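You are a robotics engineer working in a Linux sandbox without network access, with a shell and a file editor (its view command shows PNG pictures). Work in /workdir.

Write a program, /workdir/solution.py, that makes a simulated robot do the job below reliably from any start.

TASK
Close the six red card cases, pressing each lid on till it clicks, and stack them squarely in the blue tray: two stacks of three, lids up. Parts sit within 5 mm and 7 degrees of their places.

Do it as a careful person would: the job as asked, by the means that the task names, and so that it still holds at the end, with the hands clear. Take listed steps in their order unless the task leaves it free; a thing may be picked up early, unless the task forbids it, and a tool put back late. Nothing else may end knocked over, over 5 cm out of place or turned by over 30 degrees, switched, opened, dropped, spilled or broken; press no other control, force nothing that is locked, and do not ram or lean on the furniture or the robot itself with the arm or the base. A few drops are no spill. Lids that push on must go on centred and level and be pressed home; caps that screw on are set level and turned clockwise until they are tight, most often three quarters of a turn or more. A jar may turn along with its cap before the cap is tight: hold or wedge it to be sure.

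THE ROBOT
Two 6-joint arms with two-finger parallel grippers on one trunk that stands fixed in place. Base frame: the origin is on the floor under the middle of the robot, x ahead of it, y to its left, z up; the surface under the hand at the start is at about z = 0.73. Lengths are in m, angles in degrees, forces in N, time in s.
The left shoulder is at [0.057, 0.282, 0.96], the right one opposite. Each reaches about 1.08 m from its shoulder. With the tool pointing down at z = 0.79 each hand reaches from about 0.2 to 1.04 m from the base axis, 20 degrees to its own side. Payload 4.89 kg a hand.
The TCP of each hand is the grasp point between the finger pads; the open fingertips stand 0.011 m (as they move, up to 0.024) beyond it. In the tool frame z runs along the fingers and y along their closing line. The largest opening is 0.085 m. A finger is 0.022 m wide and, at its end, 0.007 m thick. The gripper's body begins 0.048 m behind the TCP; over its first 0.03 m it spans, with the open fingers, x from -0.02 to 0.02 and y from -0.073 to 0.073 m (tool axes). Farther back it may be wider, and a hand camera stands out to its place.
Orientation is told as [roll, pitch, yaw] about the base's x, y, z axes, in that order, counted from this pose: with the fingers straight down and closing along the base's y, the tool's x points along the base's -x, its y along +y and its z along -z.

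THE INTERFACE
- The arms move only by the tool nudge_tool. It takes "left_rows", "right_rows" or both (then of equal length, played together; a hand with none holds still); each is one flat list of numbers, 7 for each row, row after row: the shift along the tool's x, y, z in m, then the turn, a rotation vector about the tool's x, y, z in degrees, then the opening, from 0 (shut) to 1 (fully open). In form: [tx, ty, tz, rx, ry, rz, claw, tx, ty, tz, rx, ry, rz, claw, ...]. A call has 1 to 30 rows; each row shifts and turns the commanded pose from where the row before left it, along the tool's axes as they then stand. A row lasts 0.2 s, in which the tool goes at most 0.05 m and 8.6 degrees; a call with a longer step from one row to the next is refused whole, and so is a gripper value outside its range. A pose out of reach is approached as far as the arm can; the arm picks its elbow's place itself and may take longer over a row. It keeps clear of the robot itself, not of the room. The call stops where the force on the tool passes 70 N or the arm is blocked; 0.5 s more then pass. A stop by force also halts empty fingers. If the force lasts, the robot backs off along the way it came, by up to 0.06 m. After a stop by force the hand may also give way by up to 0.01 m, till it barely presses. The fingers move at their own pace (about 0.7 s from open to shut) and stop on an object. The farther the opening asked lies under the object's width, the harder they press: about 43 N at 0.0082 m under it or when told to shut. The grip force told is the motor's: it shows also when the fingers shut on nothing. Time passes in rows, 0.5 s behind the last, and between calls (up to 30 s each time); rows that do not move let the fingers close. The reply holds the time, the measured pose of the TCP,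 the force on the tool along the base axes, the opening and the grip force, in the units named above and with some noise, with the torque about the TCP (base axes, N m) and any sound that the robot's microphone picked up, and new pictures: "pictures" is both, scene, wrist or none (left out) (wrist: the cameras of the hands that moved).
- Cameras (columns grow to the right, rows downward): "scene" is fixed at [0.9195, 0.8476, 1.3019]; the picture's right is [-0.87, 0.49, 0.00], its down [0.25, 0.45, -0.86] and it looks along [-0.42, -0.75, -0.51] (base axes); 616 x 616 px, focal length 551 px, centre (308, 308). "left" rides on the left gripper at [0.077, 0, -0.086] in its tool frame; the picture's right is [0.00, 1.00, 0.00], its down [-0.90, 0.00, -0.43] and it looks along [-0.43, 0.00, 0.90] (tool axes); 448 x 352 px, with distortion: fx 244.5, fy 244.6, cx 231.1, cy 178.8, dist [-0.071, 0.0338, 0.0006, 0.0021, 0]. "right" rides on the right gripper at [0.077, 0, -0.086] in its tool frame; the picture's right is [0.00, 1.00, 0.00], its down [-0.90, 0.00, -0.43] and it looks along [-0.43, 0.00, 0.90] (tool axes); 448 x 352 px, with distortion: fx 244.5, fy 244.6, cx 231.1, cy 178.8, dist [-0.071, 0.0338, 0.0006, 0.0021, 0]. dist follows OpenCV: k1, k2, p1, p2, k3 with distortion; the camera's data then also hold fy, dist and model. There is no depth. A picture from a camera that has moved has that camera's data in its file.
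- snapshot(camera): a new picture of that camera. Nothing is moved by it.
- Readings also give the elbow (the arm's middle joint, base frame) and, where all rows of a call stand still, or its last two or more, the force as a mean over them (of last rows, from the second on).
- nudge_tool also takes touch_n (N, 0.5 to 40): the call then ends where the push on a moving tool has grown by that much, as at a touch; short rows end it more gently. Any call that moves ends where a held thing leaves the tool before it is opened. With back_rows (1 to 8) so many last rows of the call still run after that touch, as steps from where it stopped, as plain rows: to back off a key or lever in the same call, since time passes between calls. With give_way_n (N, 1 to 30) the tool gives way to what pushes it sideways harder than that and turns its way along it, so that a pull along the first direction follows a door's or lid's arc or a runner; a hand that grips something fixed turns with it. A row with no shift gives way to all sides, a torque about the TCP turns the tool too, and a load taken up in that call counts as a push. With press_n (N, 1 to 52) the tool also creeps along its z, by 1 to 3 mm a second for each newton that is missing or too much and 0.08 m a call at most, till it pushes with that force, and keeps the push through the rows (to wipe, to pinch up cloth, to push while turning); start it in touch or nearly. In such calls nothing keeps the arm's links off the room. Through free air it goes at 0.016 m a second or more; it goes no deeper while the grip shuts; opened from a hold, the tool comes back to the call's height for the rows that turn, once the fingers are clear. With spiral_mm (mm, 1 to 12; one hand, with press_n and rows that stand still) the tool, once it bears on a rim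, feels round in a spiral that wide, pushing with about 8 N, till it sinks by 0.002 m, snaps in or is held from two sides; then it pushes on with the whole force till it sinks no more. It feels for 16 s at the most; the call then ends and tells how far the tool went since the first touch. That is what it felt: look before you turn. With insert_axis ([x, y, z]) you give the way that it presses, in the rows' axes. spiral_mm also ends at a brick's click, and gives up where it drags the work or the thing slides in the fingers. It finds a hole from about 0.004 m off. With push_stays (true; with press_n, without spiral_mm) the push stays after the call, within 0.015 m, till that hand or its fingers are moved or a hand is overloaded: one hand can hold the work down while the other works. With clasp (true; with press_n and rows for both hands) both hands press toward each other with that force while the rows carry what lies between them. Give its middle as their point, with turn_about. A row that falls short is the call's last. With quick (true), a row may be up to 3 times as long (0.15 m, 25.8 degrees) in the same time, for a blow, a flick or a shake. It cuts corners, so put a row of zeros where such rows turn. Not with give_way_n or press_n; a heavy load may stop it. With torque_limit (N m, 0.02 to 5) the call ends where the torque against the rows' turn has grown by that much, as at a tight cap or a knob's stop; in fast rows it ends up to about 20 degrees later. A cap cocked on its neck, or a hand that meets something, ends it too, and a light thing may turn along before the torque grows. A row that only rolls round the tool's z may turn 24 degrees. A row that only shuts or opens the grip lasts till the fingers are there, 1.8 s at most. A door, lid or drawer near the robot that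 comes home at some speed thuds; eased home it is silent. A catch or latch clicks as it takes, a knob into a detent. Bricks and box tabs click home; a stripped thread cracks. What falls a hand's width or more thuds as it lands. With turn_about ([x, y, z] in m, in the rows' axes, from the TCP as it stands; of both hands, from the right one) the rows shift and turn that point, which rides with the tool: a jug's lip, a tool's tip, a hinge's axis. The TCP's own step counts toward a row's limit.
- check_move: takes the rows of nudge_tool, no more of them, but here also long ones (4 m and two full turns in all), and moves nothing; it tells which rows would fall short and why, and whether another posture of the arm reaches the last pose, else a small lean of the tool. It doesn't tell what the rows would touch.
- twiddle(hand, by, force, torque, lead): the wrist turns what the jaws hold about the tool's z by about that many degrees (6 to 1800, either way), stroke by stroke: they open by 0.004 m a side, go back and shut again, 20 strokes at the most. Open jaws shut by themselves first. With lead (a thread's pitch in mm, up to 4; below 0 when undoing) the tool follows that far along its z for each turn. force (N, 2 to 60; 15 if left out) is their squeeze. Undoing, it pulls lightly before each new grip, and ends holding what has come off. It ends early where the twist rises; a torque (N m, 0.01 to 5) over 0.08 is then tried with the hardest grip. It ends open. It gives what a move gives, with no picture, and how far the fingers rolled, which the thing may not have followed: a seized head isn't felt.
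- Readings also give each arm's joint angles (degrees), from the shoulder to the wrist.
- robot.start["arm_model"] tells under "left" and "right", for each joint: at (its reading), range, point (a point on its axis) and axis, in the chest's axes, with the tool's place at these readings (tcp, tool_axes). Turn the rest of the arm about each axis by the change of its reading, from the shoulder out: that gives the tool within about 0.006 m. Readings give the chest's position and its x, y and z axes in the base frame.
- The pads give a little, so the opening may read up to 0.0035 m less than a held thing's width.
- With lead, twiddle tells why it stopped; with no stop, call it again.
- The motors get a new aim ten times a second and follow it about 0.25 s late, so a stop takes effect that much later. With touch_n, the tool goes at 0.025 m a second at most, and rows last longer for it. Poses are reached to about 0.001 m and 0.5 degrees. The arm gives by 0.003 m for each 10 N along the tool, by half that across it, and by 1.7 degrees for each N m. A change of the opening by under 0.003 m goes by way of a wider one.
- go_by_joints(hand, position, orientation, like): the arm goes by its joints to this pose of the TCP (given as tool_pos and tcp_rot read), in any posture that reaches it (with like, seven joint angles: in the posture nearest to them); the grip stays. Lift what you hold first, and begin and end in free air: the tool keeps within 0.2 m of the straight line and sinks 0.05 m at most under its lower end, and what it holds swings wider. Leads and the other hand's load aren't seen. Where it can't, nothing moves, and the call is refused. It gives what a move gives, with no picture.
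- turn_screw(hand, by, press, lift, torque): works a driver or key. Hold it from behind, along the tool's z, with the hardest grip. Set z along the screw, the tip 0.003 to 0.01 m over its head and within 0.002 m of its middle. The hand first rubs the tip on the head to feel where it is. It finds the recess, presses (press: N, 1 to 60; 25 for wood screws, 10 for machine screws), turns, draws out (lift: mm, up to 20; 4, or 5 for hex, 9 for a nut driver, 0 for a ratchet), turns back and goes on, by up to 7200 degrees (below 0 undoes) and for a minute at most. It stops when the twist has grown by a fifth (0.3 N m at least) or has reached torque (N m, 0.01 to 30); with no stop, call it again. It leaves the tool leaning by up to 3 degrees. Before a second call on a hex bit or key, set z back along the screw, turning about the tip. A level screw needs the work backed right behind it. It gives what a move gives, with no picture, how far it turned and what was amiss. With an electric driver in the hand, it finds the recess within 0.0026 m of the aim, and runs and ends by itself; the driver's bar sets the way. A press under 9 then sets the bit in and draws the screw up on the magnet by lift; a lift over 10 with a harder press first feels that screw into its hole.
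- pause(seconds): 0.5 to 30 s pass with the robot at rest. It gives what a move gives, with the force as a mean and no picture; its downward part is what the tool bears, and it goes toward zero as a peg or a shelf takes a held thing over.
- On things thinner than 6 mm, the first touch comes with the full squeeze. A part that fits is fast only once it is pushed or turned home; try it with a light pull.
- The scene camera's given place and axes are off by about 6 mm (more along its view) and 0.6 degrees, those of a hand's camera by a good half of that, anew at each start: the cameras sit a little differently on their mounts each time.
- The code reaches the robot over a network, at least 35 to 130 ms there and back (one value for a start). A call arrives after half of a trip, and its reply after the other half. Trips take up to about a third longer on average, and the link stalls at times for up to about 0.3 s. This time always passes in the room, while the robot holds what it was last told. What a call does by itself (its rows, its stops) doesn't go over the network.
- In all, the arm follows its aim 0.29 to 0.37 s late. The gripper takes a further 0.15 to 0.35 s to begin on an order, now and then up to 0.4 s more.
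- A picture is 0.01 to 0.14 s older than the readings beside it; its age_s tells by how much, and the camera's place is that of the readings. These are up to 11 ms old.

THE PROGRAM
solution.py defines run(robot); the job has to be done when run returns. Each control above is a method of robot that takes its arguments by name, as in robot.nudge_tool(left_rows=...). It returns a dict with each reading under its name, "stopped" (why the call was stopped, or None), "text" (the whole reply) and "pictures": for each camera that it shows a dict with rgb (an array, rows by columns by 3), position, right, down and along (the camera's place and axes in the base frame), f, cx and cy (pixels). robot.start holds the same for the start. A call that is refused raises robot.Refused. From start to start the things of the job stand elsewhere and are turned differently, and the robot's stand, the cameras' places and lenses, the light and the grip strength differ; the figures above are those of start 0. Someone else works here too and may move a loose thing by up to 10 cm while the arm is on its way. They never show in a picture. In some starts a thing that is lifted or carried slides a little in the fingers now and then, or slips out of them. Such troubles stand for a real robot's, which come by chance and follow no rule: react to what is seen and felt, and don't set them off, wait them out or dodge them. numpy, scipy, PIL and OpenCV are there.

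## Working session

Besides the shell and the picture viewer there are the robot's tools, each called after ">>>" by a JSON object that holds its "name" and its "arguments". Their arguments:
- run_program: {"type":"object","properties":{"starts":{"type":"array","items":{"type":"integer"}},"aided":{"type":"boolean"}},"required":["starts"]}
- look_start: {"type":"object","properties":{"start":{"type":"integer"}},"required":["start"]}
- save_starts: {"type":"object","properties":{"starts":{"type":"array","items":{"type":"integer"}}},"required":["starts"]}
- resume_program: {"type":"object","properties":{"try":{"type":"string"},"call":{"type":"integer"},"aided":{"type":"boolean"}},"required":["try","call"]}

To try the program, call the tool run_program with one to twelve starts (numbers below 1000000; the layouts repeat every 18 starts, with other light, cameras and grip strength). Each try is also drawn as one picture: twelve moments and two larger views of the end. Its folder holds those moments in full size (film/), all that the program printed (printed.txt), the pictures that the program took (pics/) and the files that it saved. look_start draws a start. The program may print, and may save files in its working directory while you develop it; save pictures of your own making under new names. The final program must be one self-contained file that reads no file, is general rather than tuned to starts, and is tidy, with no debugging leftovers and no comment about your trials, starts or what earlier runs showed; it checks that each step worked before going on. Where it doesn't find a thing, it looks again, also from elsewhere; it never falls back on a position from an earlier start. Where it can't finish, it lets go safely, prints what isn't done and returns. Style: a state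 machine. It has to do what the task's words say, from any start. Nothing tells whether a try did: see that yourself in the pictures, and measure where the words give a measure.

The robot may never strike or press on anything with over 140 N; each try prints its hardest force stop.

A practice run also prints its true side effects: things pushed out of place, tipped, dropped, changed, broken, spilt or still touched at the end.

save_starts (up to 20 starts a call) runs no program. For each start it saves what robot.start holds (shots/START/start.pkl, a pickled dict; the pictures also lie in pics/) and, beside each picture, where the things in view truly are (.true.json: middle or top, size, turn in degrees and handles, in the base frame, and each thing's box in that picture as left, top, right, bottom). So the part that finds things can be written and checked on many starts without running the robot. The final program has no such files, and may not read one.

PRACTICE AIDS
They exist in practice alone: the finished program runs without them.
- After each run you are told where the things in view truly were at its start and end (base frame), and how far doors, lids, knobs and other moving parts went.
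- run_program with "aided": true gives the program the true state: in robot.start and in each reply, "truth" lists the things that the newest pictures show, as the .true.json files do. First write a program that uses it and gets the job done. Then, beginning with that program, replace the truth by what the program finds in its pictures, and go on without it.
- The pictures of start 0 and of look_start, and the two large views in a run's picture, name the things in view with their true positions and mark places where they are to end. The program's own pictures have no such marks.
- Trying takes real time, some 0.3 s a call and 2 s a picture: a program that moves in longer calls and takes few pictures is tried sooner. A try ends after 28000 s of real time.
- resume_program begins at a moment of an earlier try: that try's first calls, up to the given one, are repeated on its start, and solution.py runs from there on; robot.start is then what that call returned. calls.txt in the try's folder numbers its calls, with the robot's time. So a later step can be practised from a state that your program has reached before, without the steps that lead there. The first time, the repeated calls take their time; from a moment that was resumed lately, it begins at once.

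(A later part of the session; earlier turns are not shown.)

View /workdir/runs/008_start40/film.png

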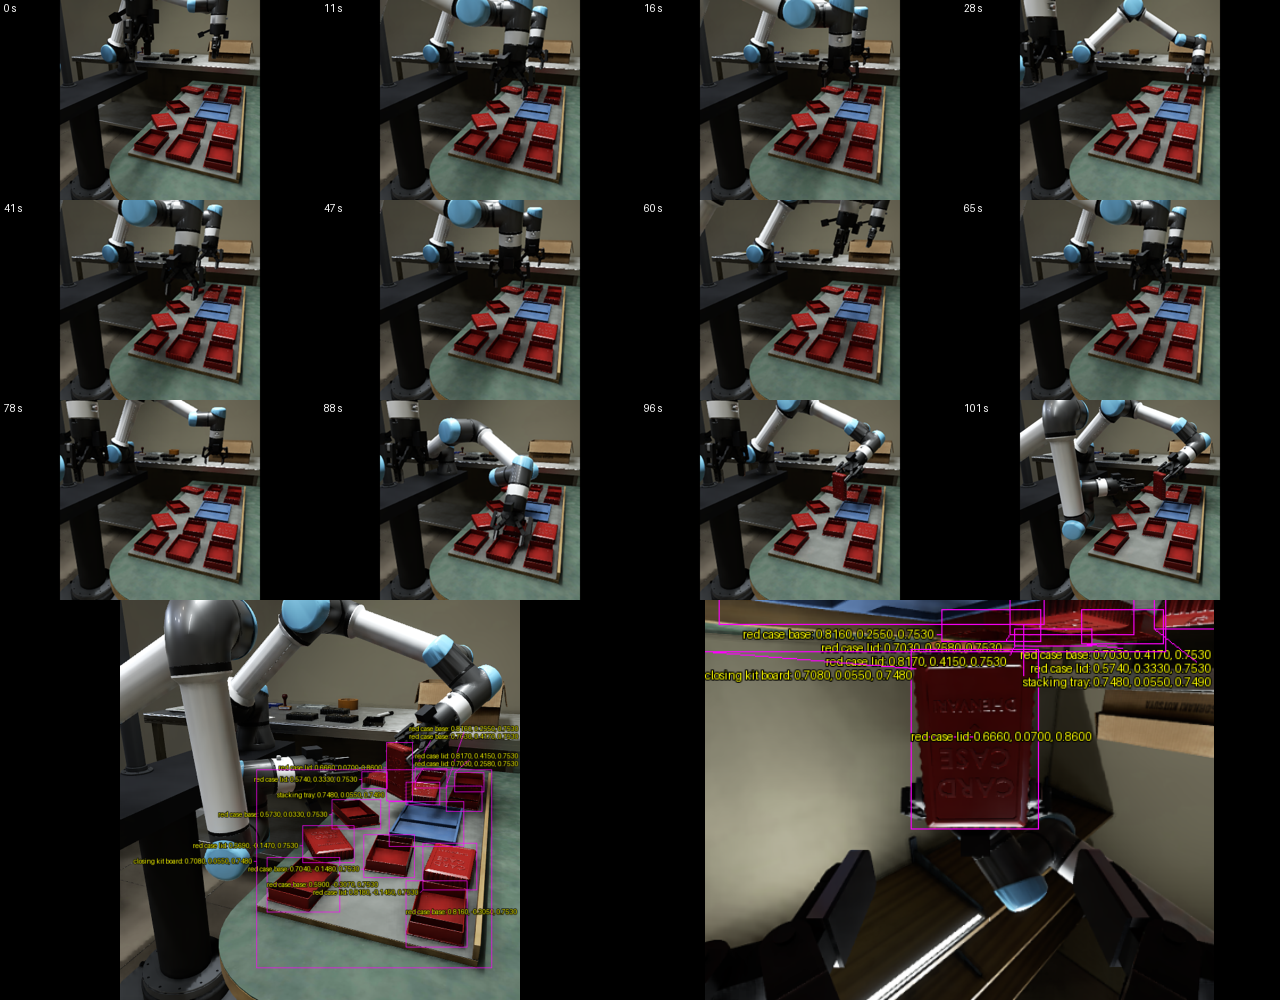

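```bash
cd /workdir; wc -l src/*.py; cat src/a_head.py src/b_geom.py src/c_arm.py
```

```text
   15 src/a_head.py
   70 src/b_geom.py
  177 src/c_arm.py
  106 src/d_things.py
  271 src/e_vision.py
  234 src/f_plan.py
  465 src/g_job.py
 1338 total
"""Closes six card cases and stacks them in the tray, two stacks of three.

The job is a state machine (see Job).  Lengths are in m, angles in degrees.  A pose is a
4 x 4 matrix in the base frame.
"""
import copy
import itertools
import math
from dataclasses import dataclass
from enum import Enum, auto

import cv2
import numpy as np
from scipy.optimize import linear_sum_assignment
from scipy.spatial.transform import Rotation
# ---------------------------------------------------------------------------- geometry

DOWN = np.diag([-1.0, 1.0, -1.0, 1.0])      # a tool that points straight down, yaw 0


def shift(x=0.0, y=0.0, z=0.0):
    pose = np.eye(4)
    pose[:3, 3] = x, y, z
    return pose


def turn(axis, degrees):
    i, j = {"x": (1, 2), "y": (2, 0), "z": (0, 1)}[axis]
    c, s = math.cos(math.radians(degrees)), math.sin(math.radians(degrees))
    pose = np.eye(4)
    pose[i, i], pose[i, j], pose[j, i], pose[j, j] = c, -s, s, c
    return pose


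def spin(vector):
    """The turn by a rotation vector given in radians."""
    pose = np.eye(4)
    pose[:3, :3] = cv2.Rodrigues(np.asarray(vector, float))[0]
    return pose


def inverse(pose):
    result = np.eye(4)
    result[:3, :3] = pose[:3, :3].T
    result[:3, 3] = -pose[:3, :3].T @ pose[:3, 3]
    return result


def apply(pose, points):
    return np.asarray(points, float) @ pose[:3, :3].T + pose[:3, 3]


def rotvec(pose):
    return Rotation.from_matrix(pose[:3, :3]).as_rotvec()


def raised(pose, height):
    return shift(z=height) @ pose


def flat_pose(x, y, z, yaw):
    return shift(x, y, z) @ turn("z", yaw)


def yaw_of(pose):
    return math.degrees(math.atan2(pose[1, 0], pose[0, 0]))


def tilt_of(pose):
    return math.degrees(math.acos(min(1.0, abs(pose[2, 2]))))


def wrap(angle, period=360.0):
    return (angle + period / 2) % period - period / 2


def apart(a, b):
    """The level distance between two poses."""
    return math.hypot(a[0, 3] - b[0, 3], a[1, 3] - b[1, 3])


def cross(a, b):
    return np.array([a[1] * b[2] - a[2] * b[1], a[2] * b[0] - a[0] * b[2], a[0] * b[1] - a[1] * b[0]])


# -------------------------------------------------------------------------------- arms

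ROW_SHIFT, ROW_TURN = 0.045, 8.3    # the longest row that is sent
MAX_OPENING = 0.085
MIN_ELBOW = 10.0                    # a straighter arm is out of reach
MIN_WRIST = 12.0                    # nearer to its stretched pose the wrist would whirl


class Arm:
    """One arm: its kinematics, the pose it was last sent to and its camera's true mount."""

    def __init__(self, name, start):
        model = start["arm_model"][name]
        point, axis = np.array(model["point"]), np.array(model["axis"])

        def in_plane(link):
            return np.linalg.norm(link - axis[1] * (link @ axis[1]))

        self.name = name
        self.side = 1 if name == "left" else -1
        self.root = point[0] + start["chest position"]
        self.upper, self.fore = in_plane(point[3] - point[1]), in_plane(point[4] - point[3])
        self.offset = abs((point[5] - point[0]) @ axis[1])
        self.wrist = abs((point[6] - point[5]) @ axis[5])
        self.hand = abs((np.array(model["tcp"]) - point[5]) @ axis[6])
        self.low, self.high = (np.delete(model["range"], 2, axis=0) + [4.0, -4.0]).T
        self.low[2] = MIN_ELBOW
        self.low[4], self.high[4] = MIN_WRIST, 180.0 - MIN_WRIST
        self.mount = np.eye(4)
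        self.claw = 1.0
        self.read(start)
        self.aim = self.pose

    def read(self, reply):
        roll, pitch, yaw = reply[self.name + "_tcp_rot"]
        self.pose = (shift(*reply[self.name + "_tool_pos"])
                     @ turn("z", yaw) @ turn("y", pitch) @ turn("x", roll) @ DOWN)
        self.force = np.array(reply[self.name + "_force"])
        self.torque = np.array(reply[self.name + "_wrist_torque"])
        self.opening = reply[self.name + "_opening"]

    def joints(self, pose):
        """The joint angles for a tool pose with the elbow up, or None if it is out of reach."""
        tool_x, tool_z = pose[:3, 0], pose[:3, 2]
        centre = pose[:3, 3] - self.hand * tool_z - self.root
        radius = math.hypot(centre[0], centre[1])
        if radius < 2 * self.offset:
            return None
        heading = math.atan2(centre[1], centre[0]) + self.side * math.asin(self.offset / radius)
        ahead = np.array([math.cos(heading), math.sin(heading), 0.0])
        normal = np.array([-ahead[1], ahead[0], 0.0])
        link = cross(tool_z, normal)
        link /= max(math.sqrt(link @ link), 1e-9)
        end = centre - self.wrist * link
        out, up = end @ ahead, end[2]
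        bend = (out ** 2 + up ** 2 - self.upper ** 2 - self.fore ** 2) / (2 * self.upper * self.fore)
        if abs(bend) > 1:
            return None
        elbow = math.acos(bend)
        shoulder = (math.atan2(out, up)
                    - math.atan2(self.fore * math.sin(elbow), self.upper + self.fore * bend))
        angles = np.degrees([
            -self.side * heading, shoulder, elbow,
            shoulder + elbow - math.atan2(-link[2], link @ ahead),
            math.acos(np.clip(-self.side * tool_z @ normal, -1, 1)),
            -self.side * math.atan2(cross(tool_x, link) @ tool_z, -link @ tool_x)])
        return angles if np.all((angles >= self.low) & (angles <= self.high)) else None

    def forward(self, angles):
        base, shoulder, elbow, pitch, swing, roll = angles
        return (shift(*self.root) @ turn("z", -self.side * base) @ shift(y=-self.side * self.offset)
                @ turn("y", shoulder) @ shift(z=self.upper) @ turn("y", elbow) @ shift(z=self.fore)
                @ turn("y", -pitch) @ shift(x=self.wrist) @ turn("x", self.side * (swing - 90))
                @ DOWN @ turn("z", -self.side * roll) @ shift(z=self.hand))

    def follows(self, poses):
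        """Whether the arm gets through these poses without a jump of a joint."""
        before = None
        for pose in poses:
            angles = self.joints(pose)
            if angles is None or (before is not None and np.abs(angles - before).max() > 45):
                return False
            before = angles
        return True

    def line(self, start, goal, step=ROW_SHIFT):
        """Poses, a row apart, from start to goal: straight if the arm can, else by its joints."""
        change = goal @ inverse(start)
        way = goal[:3, 3] - start[:3, 3]
        twist = math.degrees(math.atan2(change[1, 0] - change[0, 1], change[0, 0] + change[1, 1]))
        lean = rotvec(turn("z", -twist) @ change)
        for yaw in (twist, twist - math.copysign(360, twist)):
            angle = math.hypot(yaw, math.degrees(np.linalg.norm(lean)))
            count = max(1, math.ceil(np.linalg.norm(way) / step), math.ceil(angle / ROW_TURN))
            poses = []
            for share in np.arange(1, count + 1) / count:
                pose = turn("z", yaw * share) @ spin(lean * share) @ start
                pose[:3, 3] = start[:3, 3] + way * share
                poses.append(pose)
            if count == 1 or self.follows(poses):
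                return poses
        return self.arc(start, goal)

    def arc(self, start, goal):
        first, last = self.joints(start), self.joints(goal)
        if first is None or last is None:
            return None
        count = math.ceil(np.abs(last - first).sum() / ROW_TURN
                          + np.linalg.norm(goal[:3, 3] - start[:3, 3]) / ROW_SHIFT)
        poses = [self.forward(first + (last - first) * i / count) for i in range(1, count)] + [goal]
        lowest = min(start[2, 3], goal[2, 3])
        return [raised(pose, max(0.0, lowest - pose[2, 3])) for pose in poses]

    def route(self, *stops, step=ROW_SHIFT):
        """The poses from the present aim through the stops, or None if there is no way."""
        poses = []
        for start, goal in zip((self.aim,) + stops, stops):
            leg = self.line(start, goal, step)
            if leg is None:
                return None
            poses += leg
        return poses


class Robot:
    """Sends paths to the arms and keeps their readings."""

    def __init__(self, link):
        self.link = link
        self.arms = [Arm(name, link.start) for name in ("left", "right")]
        self.reply = link.start

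    def other(self, arm):
        return self.arms[arm is self.arms[0]]

    def play(self, paths, rest=1, **options):
        """Plays {arm: poses} together, then some still rows.  True if nothing stopped it."""
        count = max(len(poses) for poses in paths.values()) + rest
        paths = {arm: poses + poses[-1:] * (count - len(poses)) for arm, poses in paths.items()}
        for first in range(0, count, 30):
            rows = {}
            for arm, poses in paths.items():
                numbers = rows[arm.name + "_rows"] = []
                for pose in poses[first:first + 30]:
                    step = inverse(arm.aim) @ pose
                    numbers += [*step[:3, 3], *np.degrees(rotvec(step)), arm.claw]
                    arm.aim = pose
            rows = {key: [round(float(v), 7) for v in numbers] for key, numbers in rows.items()}
            self.reply = self.link.nudge_tool(**rows, **options)
            for arm in self.arms:
                arm.read(self.reply)
            for arm in paths:
                self.track(arm)
            if self.reply["stopped"]:
                return False
        return True

    def track(self, arm):
        """Draws the remembered aim toward the measured pose, so that errors do not add up."""
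        error = inverse(arm.aim) @ arm.pose
        if self.reply["stopped"]:
            arm.aim = arm.pose
        elif np.linalg.norm(arm.force) < 2.5:
            gain = 1.0 if np.linalg.norm(error[:3, 3]) > 0.003 else 0.3
            arm.aim = arm.aim @ shift(*error[:3, 3] * gain) @ spin(rotvec(error) * gain)

    def heard(self, sound):
        return any(sound in line for line in self.reply["text"].splitlines() if line.startswith("heard"))



    def touched(self):
        return "as much as was asked" in (self.reply["stopped"] or "")

    def lost(self, arm):
        stopped = self.reply["stopped"] or ""
        return f"{arm.name} hand" in stopped and "left the tool" in stopped
```

```bash
cd /workdir; cat src/d_things.py src/e_vision.py
```

```text
# ------------------------------------------------------------------------------ things

TABLE_Z, BOARD_Z = 0.730, 0.742
BOARD_HALF = np.array([0.44, 0.17])
TRAY_ON_BOARD = 0.04                # from the board's middle toward its rail
POCKETS = (-0.058, 0.058)           # along the tray
POCKET_FLOOR = 0.004
HALF = np.array([0.0625, 0.040])    # half the length and width of a base, a lid or a case
HEIGHT, CASE_HEIGHT = 0.022, 0.025
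DIVIDER = 0.0375                    # from a base's middle to the wall across it
CASES, STACK_HEIGHT = 6, 3


@dataclass(frozen=True, eq=False)
class Kind:
    """A sort of thing.  Its outline is a pile of rectangles, each given as (inset, height)."""
    name: str
    colour: str
    half: np.ndarray
    profile: tuple

    @property
    def height(self):
        return self.profile[-1][1]


BASE = Kind("base", "red", HALF, ((0.0, 0.0), (0.0, 0.002), (0.0032, HEIGHT)))
LID = Kind("lid", "red", HALF, ((0.0003, 0.0), (0.0003, 0.0185), (0.0036, HEIGHT)))
UPTURNED = Kind("upturned lid", "red", HALF, ((0.0036, 0.0), (0.0005, 0.0035), (0.0006, HEIGHT)))
CASE = Kind("case", "red", HALF, ((0.0, 0.0), (0.0003, 0.0215), (0.0036, CASE_HEIGHT)))
STACKED = Kind("stacked case", "red", HALF, CASE.profile[1:])     # its foot doesn't show
TRAY = Kind("tray", "blue", np.array([0.106, 0.0705]), ((0.0003, 0.0), (0.0003, 0.014)))
RAIL = Kind("rail", "wood", np.array([BOARD_HALF[0], 0.004]), ((0.0, 0.0), (0.0, 0.024)))
BOARD = Kind("board", "grey", BOARD_HALF, ((0.0, 0.0), (0.0, BOARD_Z - TABLE_Z)))


def lattice(xs, ys, zs):
    return np.array(list(itertools.product(xs, ys, zs)))


@dataclass(eq=False)
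class Thing:
    """The pose is that of the middle of the underside, with x along the length and z up."""
    kind: Kind
    pose: np.ndarray

    def corners(self):
        x, y = self.kind.half
        return apply(self.pose, lattice((-x, x), (-y, y), (0, self.kind.height)))

    @property
    def lies_flat(self):
        return tilt_of(self.pose) < 0.5 and abs(self.pose[2, 3] - BOARD_Z) < 0.002


class World:
    """Where everything is believed to be."""

    def __init__(self, tray):
        if tray.pose[:2, 1] @ tray.pose[:2, 3] < 0:
            tray.pose = tray.pose @ turn("z", 180)      # its y points away from the robot
        self.tray = tray
        self.parts = []
        self.stacks = ([], [])

    @property
    def board(self):
        return self.tray.pose @ shift(y=-TRAY_ON_BOARD)

    @property
    def stacked(self):
        return self.stacks[0] + self.stacks[1]

    def of(self, *kinds):
        return [part for part in self.parts if part.kind in kinds]

    def place(self, pocket, level):
        """Where the case at this level of this pocket's stack belongs."""
        return self.tray.pose @ flat_pose(POCKETS[pocket], 0, POCKET_FLOOR + level * CASE_HEIGHT, 90)

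    def overhang(self, points):
        """How far each point is outside the board."""
        return np.max(np.abs(apply(inverse(self.board), points)[..., :2]) - BOARD_HALF, axis=-1)

    def blocked(self, points, margin, but=None):
        """For each point, whether it is in or under something."""
        fixed = [Thing(BOARD, raised(self.board, -BOARD.height)), self.tray,
                 Thing(RAIL, self.board @ shift(y=BOARD_HALF[1] - RAIL.half[1]))]
        result = points[..., 2] < TABLE_Z + margin
        for thing in (*fixed, *self.parts, *self.stacked):
            if thing is not but:
                local = apply(inverse(thing.pose), points)
                result |= ((np.abs(local[..., 0]) < thing.kind.half[0] + margin)
                           & (np.abs(local[..., 1]) < thing.kind.half[1] + margin)
                           & (local[..., 2] < thing.kind.height + margin))
        return result

    def free_spots(self, but=None):
        """Poses on the board where a part would lie with room for the fingers beside it."""
        board = self.board
        spots = np.array([board @ flat_pose(*spot[:2], 0, spot[2]) for spot in lattice(
            np.arange(-0.38, 0.39, 0.02), np.arange(-0.12, 0.111, 0.0115 * 2), (0, 45, 90, 135))])
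        room = lattice(np.linspace(-0.072, 0.072, 9), np.linspace(-0.05, 0.05, 7), [0.01])
        points = np.einsum("sij,pj->spi", spots[:, :3, :3], room) + spots[:, None, :3, 3]
        return spots[~self.blocked(points, 0.002, but).any(axis=1) & (self.overhang(points).max(axis=1) < 0.012)]

# ------------------------------------------------------------------------------ vision

# Where the open fingers and the gripper's body may be in a hand camera's picture.
GRIPPER = np.array([(0, 352), (0, 290), (70, 258), (110, 206), (168, 206), (168, 268), (140, 334),
                    (325, 334), (300, 268), (300, 206), (356, 206), (400, 262), (448, 280), (448, 352)])


def balanced(rgb):
    """The picture without its colour cast, judged by what is nearly grey in it."""
    pixels = rgb[::4, ::4].reshape(-1, 3)
    top = pixels.max(axis=1)
    grey = pixels[(top - pixels.min(axis=1) < 0.14 * top) & (top > 60) & (top < 235)]
    if len(grey) < 100:
        return rgb
    return np.float32(rgb / np.median(grey / grey.mean(axis=1, keepdims=True), axis=0))


class Picture:
    """A hand camera's picture, rid of its distortion and split into the colours that matter."""

    def __init__(self, shot, arm):
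        self.arm = arm
        self.lens = np.array([[shot["f"], 0, shot["cx"] - 0.5],
                              [0, shot.get("fy", shot["f"]), shot["cy"] - 0.5], [0, 0, 1]])
        u, _, v = np.linalg.svd(np.column_stack([shot["right"], shot["down"], shot["along"]]))
        self.given = shift(*shot["position"])
        self.given[:3, :3] = u @ v
        rgb = cv2.undistort(np.asarray(shot["rgb"], np.float32), self.lens, np.asarray(shot.get("dist", [0.0] * 5)))
        self.clear = np.zeros(rgb.shape[:2], np.float32)
        self.clear[3:-3, 3:-3] = 1
        cv2.fillPoly(self.clear, [GRIPPER], 0)
        self.rgb = balanced(cv2.GaussianBlur(rgb, (0, 0), 0.6))
        self.glare = np.float32(rgb[..., 0] > 245)
        red, green, blue = cv2.split(self.rgb)
        redness = red - np.maximum(green, blue) - 2.5 * np.maximum(green - blue - 2, 0)
        self.mask = {"red": np.float32(redness > 8 + 0.02 * red),
                     "blue": np.float32((blue - red > 6 + 0.14 * blue) & (blue > green))}

    @property
    def pose(self):
        return self.given @ self.arm.mount

    def project(self, points):
        local = apply(inverse(self.pose), points) @ self.lens.T
        return local[..., :2] / np.maximum(local[..., 2:], 1e-3)

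    @staticmethod
    def sample(layer, pixels):
        flat = np.float32(pixels).reshape(-1, pixels.shape[-2], 2)
        values = cv2.remap(layer, flat, None, cv2.INTER_LINEAR)
        return values.reshape(pixels.shape[:-1] + layer.shape[2:])

    def without(self, things):
        """The picture with the places that these things cover marked as saying nothing."""
        picture = copy.copy(self)
        picture.clear = self.clear.copy()
        for thing in things:
            if apply(inverse(self.pose), thing.corners())[:, 2].min() > 0.01:
                hull = cv2.convexHull(np.int32(self.project(thing.corners())))
                cv2.fillConvexPoly(picture.clear, hull, 0)
                cv2.polylines(picture.clear, [hull], True, 0, 3)
        return picture

    def outline(self, thing):
        """Points on the thing's silhouette, in its own frame, and the way each side runs."""
        eye = apply(inverse(thing.pose), self.pose[:3, 3])
        inset, height = np.array(thing.kind.profile).T
        points, runs = [], []
        for axis, sign in itertools.product((0, 1), (-1, 1)):
            out = thing.kind.half[axis] - inset
            if height[0] > 0 and sign * eye[axis] > out[0]:
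                continue
            edge = np.argmax((out - sign * eye[axis]) / np.maximum(eye[2] - height, 1e-3))
            reach = thing.kind.half[1 - axis] - 0.009
            side = np.zeros((40, 3))
            side[:, axis], side[:, 2] = sign * out[edge], height[edge]
            side[:, 1 - axis] = np.linspace(-reach, reach, len(side))
            points.append(side)
            runs.append(np.tile(np.eye(3)[1 - axis] * sign * (1 - 2 * axis), (len(side), 1)))
        return np.vstack(points), np.vstack(runs)

    def edges(self, thing, reach):
        """Looks for the thing's silhouette within reach of where its pose puts it."""
        points, runs = self.outline(thing)
        pixels = self.project(apply(thing.pose, points))
        along = self.project(apply(thing.pose, points + 0.001 * runs)) - pixels
        normals = along[:, ::-1] * [-1, 1] / np.maximum(np.linalg.norm(along, axis=1), 1e-9)[:, None]
        scale = self.lens[0, 0] / np.linalg.norm(thing.pose[:3, 3] - self.pose[:3, 3])
        count = int(2 * max(2.5, reach * scale))

        def across(layer, steps):
            return self.sample(layer, pixels[:, None] + steps[..., None] * normals[:, None])

        steps = np.arange(-count - 2, count + 6) / 2
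        inside = across(self.mask[thing.kind.colour], steps[None]) > 0.5
        border = inside[:, :-7] & inside[:, 2:-5] & ~inside[:, 3:-4] & ~inside[:, 7:]
        nearness = border / (1 + np.abs(steps[2:-5] - 0.5))
        steps = steps[2 + nearness.argmax(axis=1), None] + np.arange(-7, 6) / 2
        colours = across(self.rgb, steps)
        contrast = np.linalg.norm(colours - colours[:, -1:], axis=2)
        drop = contrast[:, :-2] - contrast[:, 2:]
        before, middle, after = drop[:, :-2], drop[:, 1:-1], drop[:, 2:]
        peaks = middle * ((middle >= before) & (middle >= after)) * np.exp(-(np.arange(-4, 5) / 3.5) ** 2)
        best = np.arange(len(points)), peaks.argmax(axis=1)
        bend = np.minimum((before - 2 * middle + after)[best], -1e-6)
        offset = steps[:, 2:-2][best] + (before - after)[best] / bend / 4
        visible = across(self.clear, steps[:, [0, -1]]).min(axis=1) > 0.9
        found = border.any(axis=1) & (peaks[best] > 2) & visible
        places = np.sum(pixels * normals, axis=1) + offset
        return Edges(self, thing, points[found], normals[found], places[found], int(visible.sum()),
                     tolerance=max(1.3, 0.0009 * scale))


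@dataclass
class Edges:
    """Silhouette points found in one picture: each fixes one pixel coordinate along its normal."""
    picture: Picture
    thing: Thing
    points: np.ndarray
    normals: np.ndarray
    places: np.ndarray
    expected: int
    tolerance: float

    def misfit(self):
        """The misses in pixels, and how they change with the thing's pose and the camera's mount."""
        relative = inverse(self.picture.pose) @ self.thing.pose
        local = apply(relative, self.points)
        pixels = self.picture.project(apply(self.thing.pose, self.points))
        across = self.normals * np.diag(self.picture.lens)[:2] / local[:, 2:]
        slope = np.column_stack([across, -np.sum(across * local[:, :2], axis=1) / local[:, 2]])
        own = slope @ relative[:3, :3]
        return (np.sum(pixels * self.normals, axis=1) - self.places,
                np.hstack([own, np.cross(self.points, own)]), -np.hstack([slope, np.cross(local, slope)]))


def spread(level, vertical, tilt, yaw):
    """How far a pose may be off, as the six standard deviations of its shift and turn."""
    return np.array([level, level, vertical, *np.radians([tilt, tilt, yaw])])


def difference(pose, prior):
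    error = inverse(prior) @ pose
    return np.concatenate([error[:3, 3], rotvec(error)])


def fit(things, pictures, spreads, reaches, arms=()):
    """Moves the things (and the arms' camera mounts) till their silhouettes match the pictures.

    Returns for each thing the share of its visible silhouette that matches in the end."""
    priors = [thing.pose for thing in things] + [np.eye(4)] * len(arms)
    weights = np.concatenate(list(spreads) + [spread(0.003, 0.004, 0.4, 0.4)] * len(arms)) ** -2.0
    slot = {owner: np.arange(6) + 6 * i for i, owner in enumerate([*things, *arms])}
    for reach in reaches:
        found = [picture.edges(thing, reach) for thing in things for picture in pictures]
        for softness in (reach * 500 + 0.5, reach * 200 + 0.5, 0.7):
            poses = [thing.pose for thing in things] + [arm.mount for arm in arms]
            matrix = np.diag(weights)
            vector = weights * np.concatenate([difference(*pair) for pair in zip(poses, priors)])
            for edges in found:
                if len(edges.points) < 8:
                    continue
                miss, slopes, by_mount = edges.misfit()
                index = slot[edges.thing]
                if edges.picture.arm in arms:
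                    slopes, index = np.hstack([slopes, by_mount]), np.concatenate([index, slot[edges.picture.arm]])
                weighted = slopes.T / (1 + (miss / softness) ** 2) / 2.0 ** 2
                matrix[np.ix_(index, index)] += weighted @ slopes
                vector[index] += weighted @ miss
            steps = -np.linalg.solve(matrix, vector).reshape(-1, 6)
            moves = [shift(*step[:3]) @ spin(step[3:]) for step in steps]
            for thing, move in zip(things, moves):
                thing.pose = thing.pose @ move
            for arm, move in zip(arms, moves[len(things):]):
                arm.mount = arm.mount @ move
    return [match([edges for edges in found if edges.thing is thing]) for thing in things]


def match(found):
    hits = sum(np.sum(np.abs(edges.misfit()[0]) < edges.tolerance) for edges in found)
    return hits / max(40, sum(edges.expected for edges in found))


def lay(thing, pictures, reach):
    """Fits a loose part: flat on the board, unless it clearly lies in some other way."""
    reaches = (reach, 0.005, 0.003)
    flat = Thing(thing.kind, flat_pose(*thing.pose[:2, 3], BOARD_Z, yaw_of(thing.pose)))
    flat_match, = fit([flat], pictures, [spread(reach, 0.0001, 0.02, 6)], reaches)
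    free_match, = fit([thing], pictures, [spread(reach, 0.008, 6, 6)], reaches)
    nearly_flat = tilt_of(thing.pose) < 2.5 and abs(thing.pose[2, 3] - BOARD_Z) < 0.004
    if nearly_flat or flat_match > 0.9 * free_match:
        thing.pose = flat.pose
    return max(flat_match, free_match)


def wall_shade(thing, pictures, walls):
    """How much darker than the floor before them these inner walls look, as a log ratio.

    A wall is given by the axis that it crosses and its place on that axis."""
    shades, weights = [0.0], [1e-6]
    for picture, (axis, place) in itertools.product(pictures, walls):
        eye = apply(inverse(thing.pose), picture.pose[:3, 3])
        slope = (place - eye[axis]) / (eye[2] - HEIGHT)
        behind = -0.6 if abs(place) < HALF[axis] - 0.01 else 0.0
        if abs(slope) < 0.1 or not behind < slope * np.sign(place) < 1.3:
            continue
        points = np.zeros((2, 12, 3))
        points[..., 1 - axis] = np.linspace(-0.023, 0.023, 12)
        points[..., axis] = [[place], [place - math.copysign(0.0055, slope)]]
        points[..., 2] = [[0.012], [0.002]]
        pixels = picture.project(apply(thing.pose, points))
        visible = picture.sample(picture.clear, pixels).min(axis=0) > 0.9
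        light = np.log(picture.sample(picture.rgb, pixels).mean(axis=2) + 3)
        if visible.sum() > 5:
            shades.append(np.median((light[0] - light[1])[visible]))
            weights.append(min(abs(slope), 0.6) ** 2 / (eye @ eye))
    return np.average(shades, weights=weights)


def openness(thing, pictures):
    """Well above 0 for a part that shows dark inner walls, about 0 for one with a top."""
    return -wall_shade(thing, pictures, [(axis, sign * (HALF[axis] - 0.004)) for axis in (0, 1) for sign in (-1, 1)])


def classify(thing, pictures):
    """A base has a wall across it; an upturned lid is open but has none."""
    divided = -min(wall_shade(thing, pictures, [(0, sign * DIVIDER)]) for sign in (-1, 1))
    if openness(thing, pictures) < 0.36:
        return LID
    return BASE if divided > 0.36 else UPTURNED


def find_rectangles(pictures, kind, centre, size, limit):
    """Lays the pictures on the board and picks out up to limit rectangles of this kind's colour."""
    cell = 0.004
    xs, ys = (np.arange(-size / 2, size / 2, cell) + middle for middle in centre)
    grid = np.dstack([*np.meshgrid(xs, ys), np.full((len(ys), len(xs)), BOARD_Z + kind.height * 0.6)])
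    colour, seen = np.zeros(grid.shape[:2]), np.zeros(grid.shape[:2])
    for picture in pictures:
        pixels = picture.project(grid)
        sight = grid - picture.pose[:3, 3]
        weight = picture.sample(picture.clear, pixels) * (sight[..., 2] ** 2 / np.sum(sight ** 2, axis=2)) ** 2
        mask = filled(picture.mask[kind.colour])
        weight *= 1 - picture.sample(picture.glare * (1 - mask), pixels)
        colour += weight * picture.sample(mask, pixels)
        seen += weight
    evidence = np.float32((2 * colour - seen) / (seen + 0.02))
    span = np.arange(-int(kind.half[0] * 1.4 / cell), int(kind.half[0] * 1.4 / cell) + 1) * cell
    dx, dy = np.meshgrid(span, span)
    yaws = np.arange(0, 180, 5)
    stencils = []
    for yaw in np.radians(yaws):
        beyond = np.maximum(np.abs(dx * np.cos(yaw) + dy * np.sin(yaw)) - kind.half[0],
                            np.abs(dy * np.cos(yaw) - dx * np.sin(yaw)) - kind.half[1])
        inside, ring = beyond < 0, (beyond > 0.003) & (beyond < 0.012)
        stencils.append(np.float32(0.7 * inside / inside.sum() - 0.3 * ring / ring.sum()))
    scores = np.array([cv2.filter2D(evidence, -1, s, borderType=cv2.BORDER_CONSTANT) for s in stencils])
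    things = []
    while len(things) < limit and scores.max() > 0.45:
        which, row, column = np.unravel_index(scores.argmax(), scores.shape)
        things.append(Thing(kind, flat_pose(xs[column], ys[row], BOARD_Z, yaws[which])))
        local = np.abs(apply(inverse(things[-1].pose), grid)[..., :2])
        scores[:, np.all(local < kind.half + 0.6 * kind.half[1], axis=2)] = -1
    return things


def filled(mask):
    """The mask with the holes that glare leaves in it closed."""
    contours, _ = cv2.findContours(np.uint8(mask), cv2.RETR_EXTERNAL, cv2.CHAIN_APPROX_SIMPLE)
    return cv2.drawContours(mask.copy(), contours, -1, 1, cv2.FILLED)
```

```bash
cd /workdir; cat src/f_plan.py
```

```text
# ---------------------------------------------------------------------------- planning

HOVER = 0.047                       # how far above its grasp a hand waits and looks
LID_ON = CASE_HEIGHT - HEIGHT       # a closed lid's underside above its base's
TURN_OVER = shift(z=HEIGHT) @ turn("y", 180)


class State(Enum):
    FIND_TRAY = auto()
    SURVEY = auto()
    PLAN = auto()
    PICK = auto()
    HAND_OVER = auto()
    CLOSE = auto()
    MOVE = auto()
    STACK = auto()
    RECOVER = auto()
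    FINISH = auto()


def tip_depth(opening):
    """How far the fingertips stand beyond the TCP."""
    return 0.0235 - 0.0125 * (opening / MAX_OPENING) ** 3


def gripper_points(opening):
    """Points on the gripper and its camera, in the tool's frame."""
    tip, inner = tip_depth(min(opening, 0.08)), opening / 2
    return np.vstack([
        lattice((-0.011, 0, 0.011), (-inner - 0.0075, -inner, inner, inner + 0.0075), np.linspace(tip - 0.036, tip, 7)),
        lattice((-0.014, 0.014), (-inner - 0.018, inner + 0.018), [-0.031]),
        lattice((-0.02, 0.02), np.linspace(-0.073, 0.073, 7), (-0.045, -0.07)),
        lattice((-0.042, 0.042), (-0.042, 0, 0.042), (-0.093, -0.13, -0.17)),
        lattice([0.062], (-0.016, 0.016), [-0.093]), lattice([0.091], (-0.016, 0.016), [-0.079]),
        lattice([0.101], (-0.016, 0.016), [-0.1])])


@dataclass(eq=False)
class Grasp:
    pose: np.ndarray        # of the tool, in the part's frame
    opening: float          # of the fingers on their way there
    width: float            # of what they close on
    cost: float

    def __post_init__(self):
        self.points = gripper_points(self.opening)


def make_grasp(spot, tilt, lowest, width, cost):
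    """A grasp at this spot of a part, leaning by tilt, with the fingertips this far above its foot."""
    lean = math.radians(abs(tilt))
    height = lowest + tip_depth(width) * math.cos(lean) + 0.011 * math.sin(lean)
    return Grasp(spot @ shift(z=height) @ turn("y", tilt) @ DOWN, min(MAX_OPENING, width + 0.016), width, cost)


def span_grasps(lowest, offsets, tilts):
    """Grasps across a part's width."""
    return [make_grasp(turn("z", end) @ shift(offset), tilt, lowest, 2 * HALF[1],
                       abs(tilt) / 15 + (tilt < -20) + abs(offset) / 0.02)
            for end, offset, tilt in itertools.product((0, 180), offsets, tilts)]


def wall_grasps():
    """Grasps on one wall of an open part."""
    return [make_grasp(turn("z", side) @ shift(HALF[side % 180 // 90] - 0.0028) @ turn("z", way), tilt, 0.007, 0.002,
                       8 + abs(tilt) / 15)
            for side, way, tilt in itertools.product((0, 90, 180, 270), (-90, 90), (0, 25, 45))]


OFFSETS, TILTS = (0, -0.02, 0.02, -0.038, 0.038), (0, -15, 15, -28, 28, 42)
LEVEL_GRASPS = span_grasps(0.007, [0], [0])
GIVING_GRASPS = span_grasps(0.003, [0.038], (42, 32))
STACKING_GRASPS = span_grasps(0.0125, OFFSETS[:3], TILTS[:5])
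MOVING_GRASPS = span_grasps(0.005, OFFSETS, TILTS)
WALL_GRASPS = wall_grasps()


@dataclass
class Errand:
    """Which arm takes which part how, and the state that deals with it once it is lifted."""
    cost: float
    arm: Arm
    part: Thing
    grasp: Grasp
    then: State
    goal: object = None


def cheapest(options):
    return min(options, key=lambda option: option[0], default=None)


def effort(arm, start, goal):
    """About how many seconds a move takes."""
    first, last = arm.joints(start), arm.joints(goal)
    swing = 0.0 if first is None else np.abs(last - first).max()
    return swing / 90 + apart(start, goal) / 0.2 + max(0.0, 40 - last[2]) / 15


def view_pose(arm, target, distance, heading):
    """A tool pose whose camera has the target in the free upper half of its picture."""
    outward = np.asarray(target[:2]) - arm.root[:2]
    axis = np.array([outward[1], -outward[0], 0]) / np.linalg.norm(outward)
    for lean in range(0, 56, 6):
        pose = (shift(*target) @ spin(math.radians(lean) * axis) @ turn("z", heading) @ shift(z=distance)
                @ DOWN @ turn("y", 11) @ shift(-0.077, 0, 0.086))
        angles = arm.joints(pose)
        if angles is not None and angles[2] > 25:
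            return pose
    return None


class Planner:
    """Chooses what to do next from what the arms can reach and the fingers have room for."""

    def __init__(self, robot, world):
        self.robot, self.world = robot, world
        self.failures = []      # errands that went wrong cost more the next time
        self.chance = np.random.default_rng(0)

    def fits(self, arm, tool, grasp, but, elbow=15):
        for pose in (tool, raised(tool, HOVER + 0.02)):
            angles = arm.joints(pose)
            if angles is None or angles[2] < elbow:
                return False
        return not self.world.blocked(apply(tool, grasp.points), 0.0015, but).any()

    def pickups(self, part, grasps):
        """The ways to take a part: (cost, arm, grasp, tool pose)."""
        for arm, grasp in itertools.product(self.robot.arms, grasps):
            tool = part.pose @ grasp.pose
            if self.fits(arm, tool, grasp, part):
                failed = sum(1 + 3 * (errand.arm is arm) + 3 * (errand.grasp is grasp)
                             for errand in self.failures if apart(errand.part.pose, part.pose) < 0.02)
                yield grasp.cost + effort(arm, arm.aim, tool) / 2 + failed, arm, grasp, tool

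    def is_seat(self, base):
        """Whether a base lies firmly enough to have a lid pressed on."""
        return base.lies_flat and self.world.overhang(base.corners()).max() < 0.014

    def seats(self, arm, grasp, start):
        """The bases that this arm can put its lid on: (cost, base, the lid's turn on it)."""
        for base, end in itertools.product(filter(self.is_seat, self.world.of(BASE)), (0, 180)):
            tool = base.pose @ flat_pose(0, 0, LID_ON, end) @ grasp.pose
            if self.fits(arm, tool, grasp, base, elbow=25):
                yield effort(arm, start, tool) - 6 * arm.side * base.pose[1, 3], base, end

    def pockets(self, arm, grasp, start):
        """The pockets that this arm can put its case in: (cost, pocket, the case's turn in it)."""
        heights = [len(stack) for stack in self.world.stacks]
        for pocket, end in itertools.product((0, 1), (0, 180)):
            tool = self.world.place(pocket, heights[pocket]) @ turn("z", end) @ grasp.pose
            if heights[pocket] == min(heights) < STACK_HEIGHT and self.fits(arm, tool, grasp, None):
                yield effort(arm, start, tool), pocket, end

    def landings(self, arm, grasp, start, spots, but=None):
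        """Those of the spots where this arm can set its part down: (cost, the part's pose)."""
        for spot, end in itertools.product(spots, (0, 180)):
            pose = spot @ turn("z", end)
            if self.fits(arm, pose @ grasp.pose, grasp, but):
                yield effort(arm, start, pose @ grasp.pose), pose

    def meeting(self, giver, grasp):
        """Where an upturned lid can change hands: (cost, the giver's pose, the taker's grasp)."""
        taker, options = self.robot.other(giver), []
        middle = self.world.board[:2, 3]
        for back, heading, roll, taking in itertools.product((0.04, 0.1, 0.16), range(-45, 46, 15),
                                                             (55, 65, 75), LEVEL_GRASPS):
            giving = (flat_pose(middle[0] - back, middle[1] + 0.02 * giver.side, 0.9, heading - 90 * giver.side)
                      @ turn("y", -roll) @ DOWN)
            tool = giving @ inverse(grasp.pose) @ TURN_OVER @ taking.pose
            angles = [giver.joints(giving), taker.joints(tool), taker.joints(tool @ shift(z=-0.09))]
            if all(q is not None and q[2] > 25 and abs(q[5]) < 160 for q in angles):
                strain = max(abs(q[4] - 90) for q in angles) + max(tilt_of(giving), tilt_of(tool))
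                options.append((strain / 10 + back * 20 + (tool[2, 0] < 0), giving, taking))
        return cheapest(options)

    def closing_errands(self):
        for lid in self.world.of(LID):
            for cost, arm, grasp, tool in self.pickups(lid, LEVEL_GRASPS):
                if seat := cheapest(self.seats(arm, grasp, tool)):
                    yield Errand(cost + seat[0], arm, lid, grasp, State.CLOSE)
        for lid in self.world.of(UPTURNED):
            for cost, arm, grasp, _ in self.pickups(lid, GIVING_GRASPS):
                taker = self.robot.other(arm)
                if any(self.seats(taker, LEVEL_GRASPS[0], taker.aim)) or any(
                        self.landings(taker, LEVEL_GRASPS[0], taker.aim, self.world.free_spots(lid), lid)):
                    yield Errand(cost - 20, arm, lid, grasp, State.HAND_OVER)

    def stacking_errands(self):
        for case in self.world.of(CASE):
            for cost, arm, grasp, tool in self.pickups(case, STACKING_GRASPS):
                if pocket := cheapest(self.pockets(arm, grasp, tool)):
                    yield Errand(cost + pocket[0], arm, case, grasp, State.STACK)

    def served(self, part, pose):
        """How many arms could do this part's next step if it lay at this pose."""
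        if part.kind is BASE and not self.is_seat(Thing(BASE, pose)):
            return 0
        grasps = GIVING_GRASPS if part.kind is UPTURNED else LEVEL_GRASPS
        return sum(any(self.fits(arm, pose @ grasp.pose, grasp, part, elbow=30) for grasp in grasps)
                   for arm in self.robot.arms)

    def moving_errands(self, waiting):
        """Brings a waiting part to where more arms can serve it, else makes room by another."""
        for part in self.world.parts:
            grasps = MOVING_GRASPS + (WALL_GRASPS if part.kind in (BASE, UPTURNED) else [])
            pickups = sorted(self.pickups(part, grasps), key=lambda pickup: pickup[0])
            spots = self.world.free_spots(part)
            spots = [spot for spot in spots[self.chance.permutation(len(spots))] if apart(spot, part.pose) > 0.03]
            if part in waiting:
                now = self.served(part, part.pose)
                ranked = [(self.served(part, spot), spot) for spot in spots[:150]]
                choices = [(30 * now - 10 * count, [spot for value, spot in ranked if value == count])
                           for count in (2, 1) if count > now]
            else:
                choices = []
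            crowding = min((apart(part.pose, other.pose) for other in waiting if other is not part), default=1)
            choices.append((100 + 100 * crowding + self.chance.uniform(0, 20), spots[:20]))
            for (extra, goals), arm in itertools.product(choices, self.robot.arms):
                for cost, _, grasp, tool in [pickup for pickup in pickups if pickup[1] is arm][:6]:
                    if landing := cheapest(self.landings(arm, grasp, tool, goals[:40], part)):
                        yield Errand(extra + cost + landing[0], arm, part, grasp, State.MOVE, landing[1])
                        break

    def next_errand(self):
        """All cases are closed before the first is stacked."""
        waiting = self.world.of(BASE, LID, UPTURNED)
        direct = self.closing_errands() if waiting else self.stacking_errands()
        for errands in (direct, self.moving_errands(waiting or self.world.of(CASE))):
            if errand := min(errands, key=lambda errand: errand.cost, default=None):
                return errand
        return None
```

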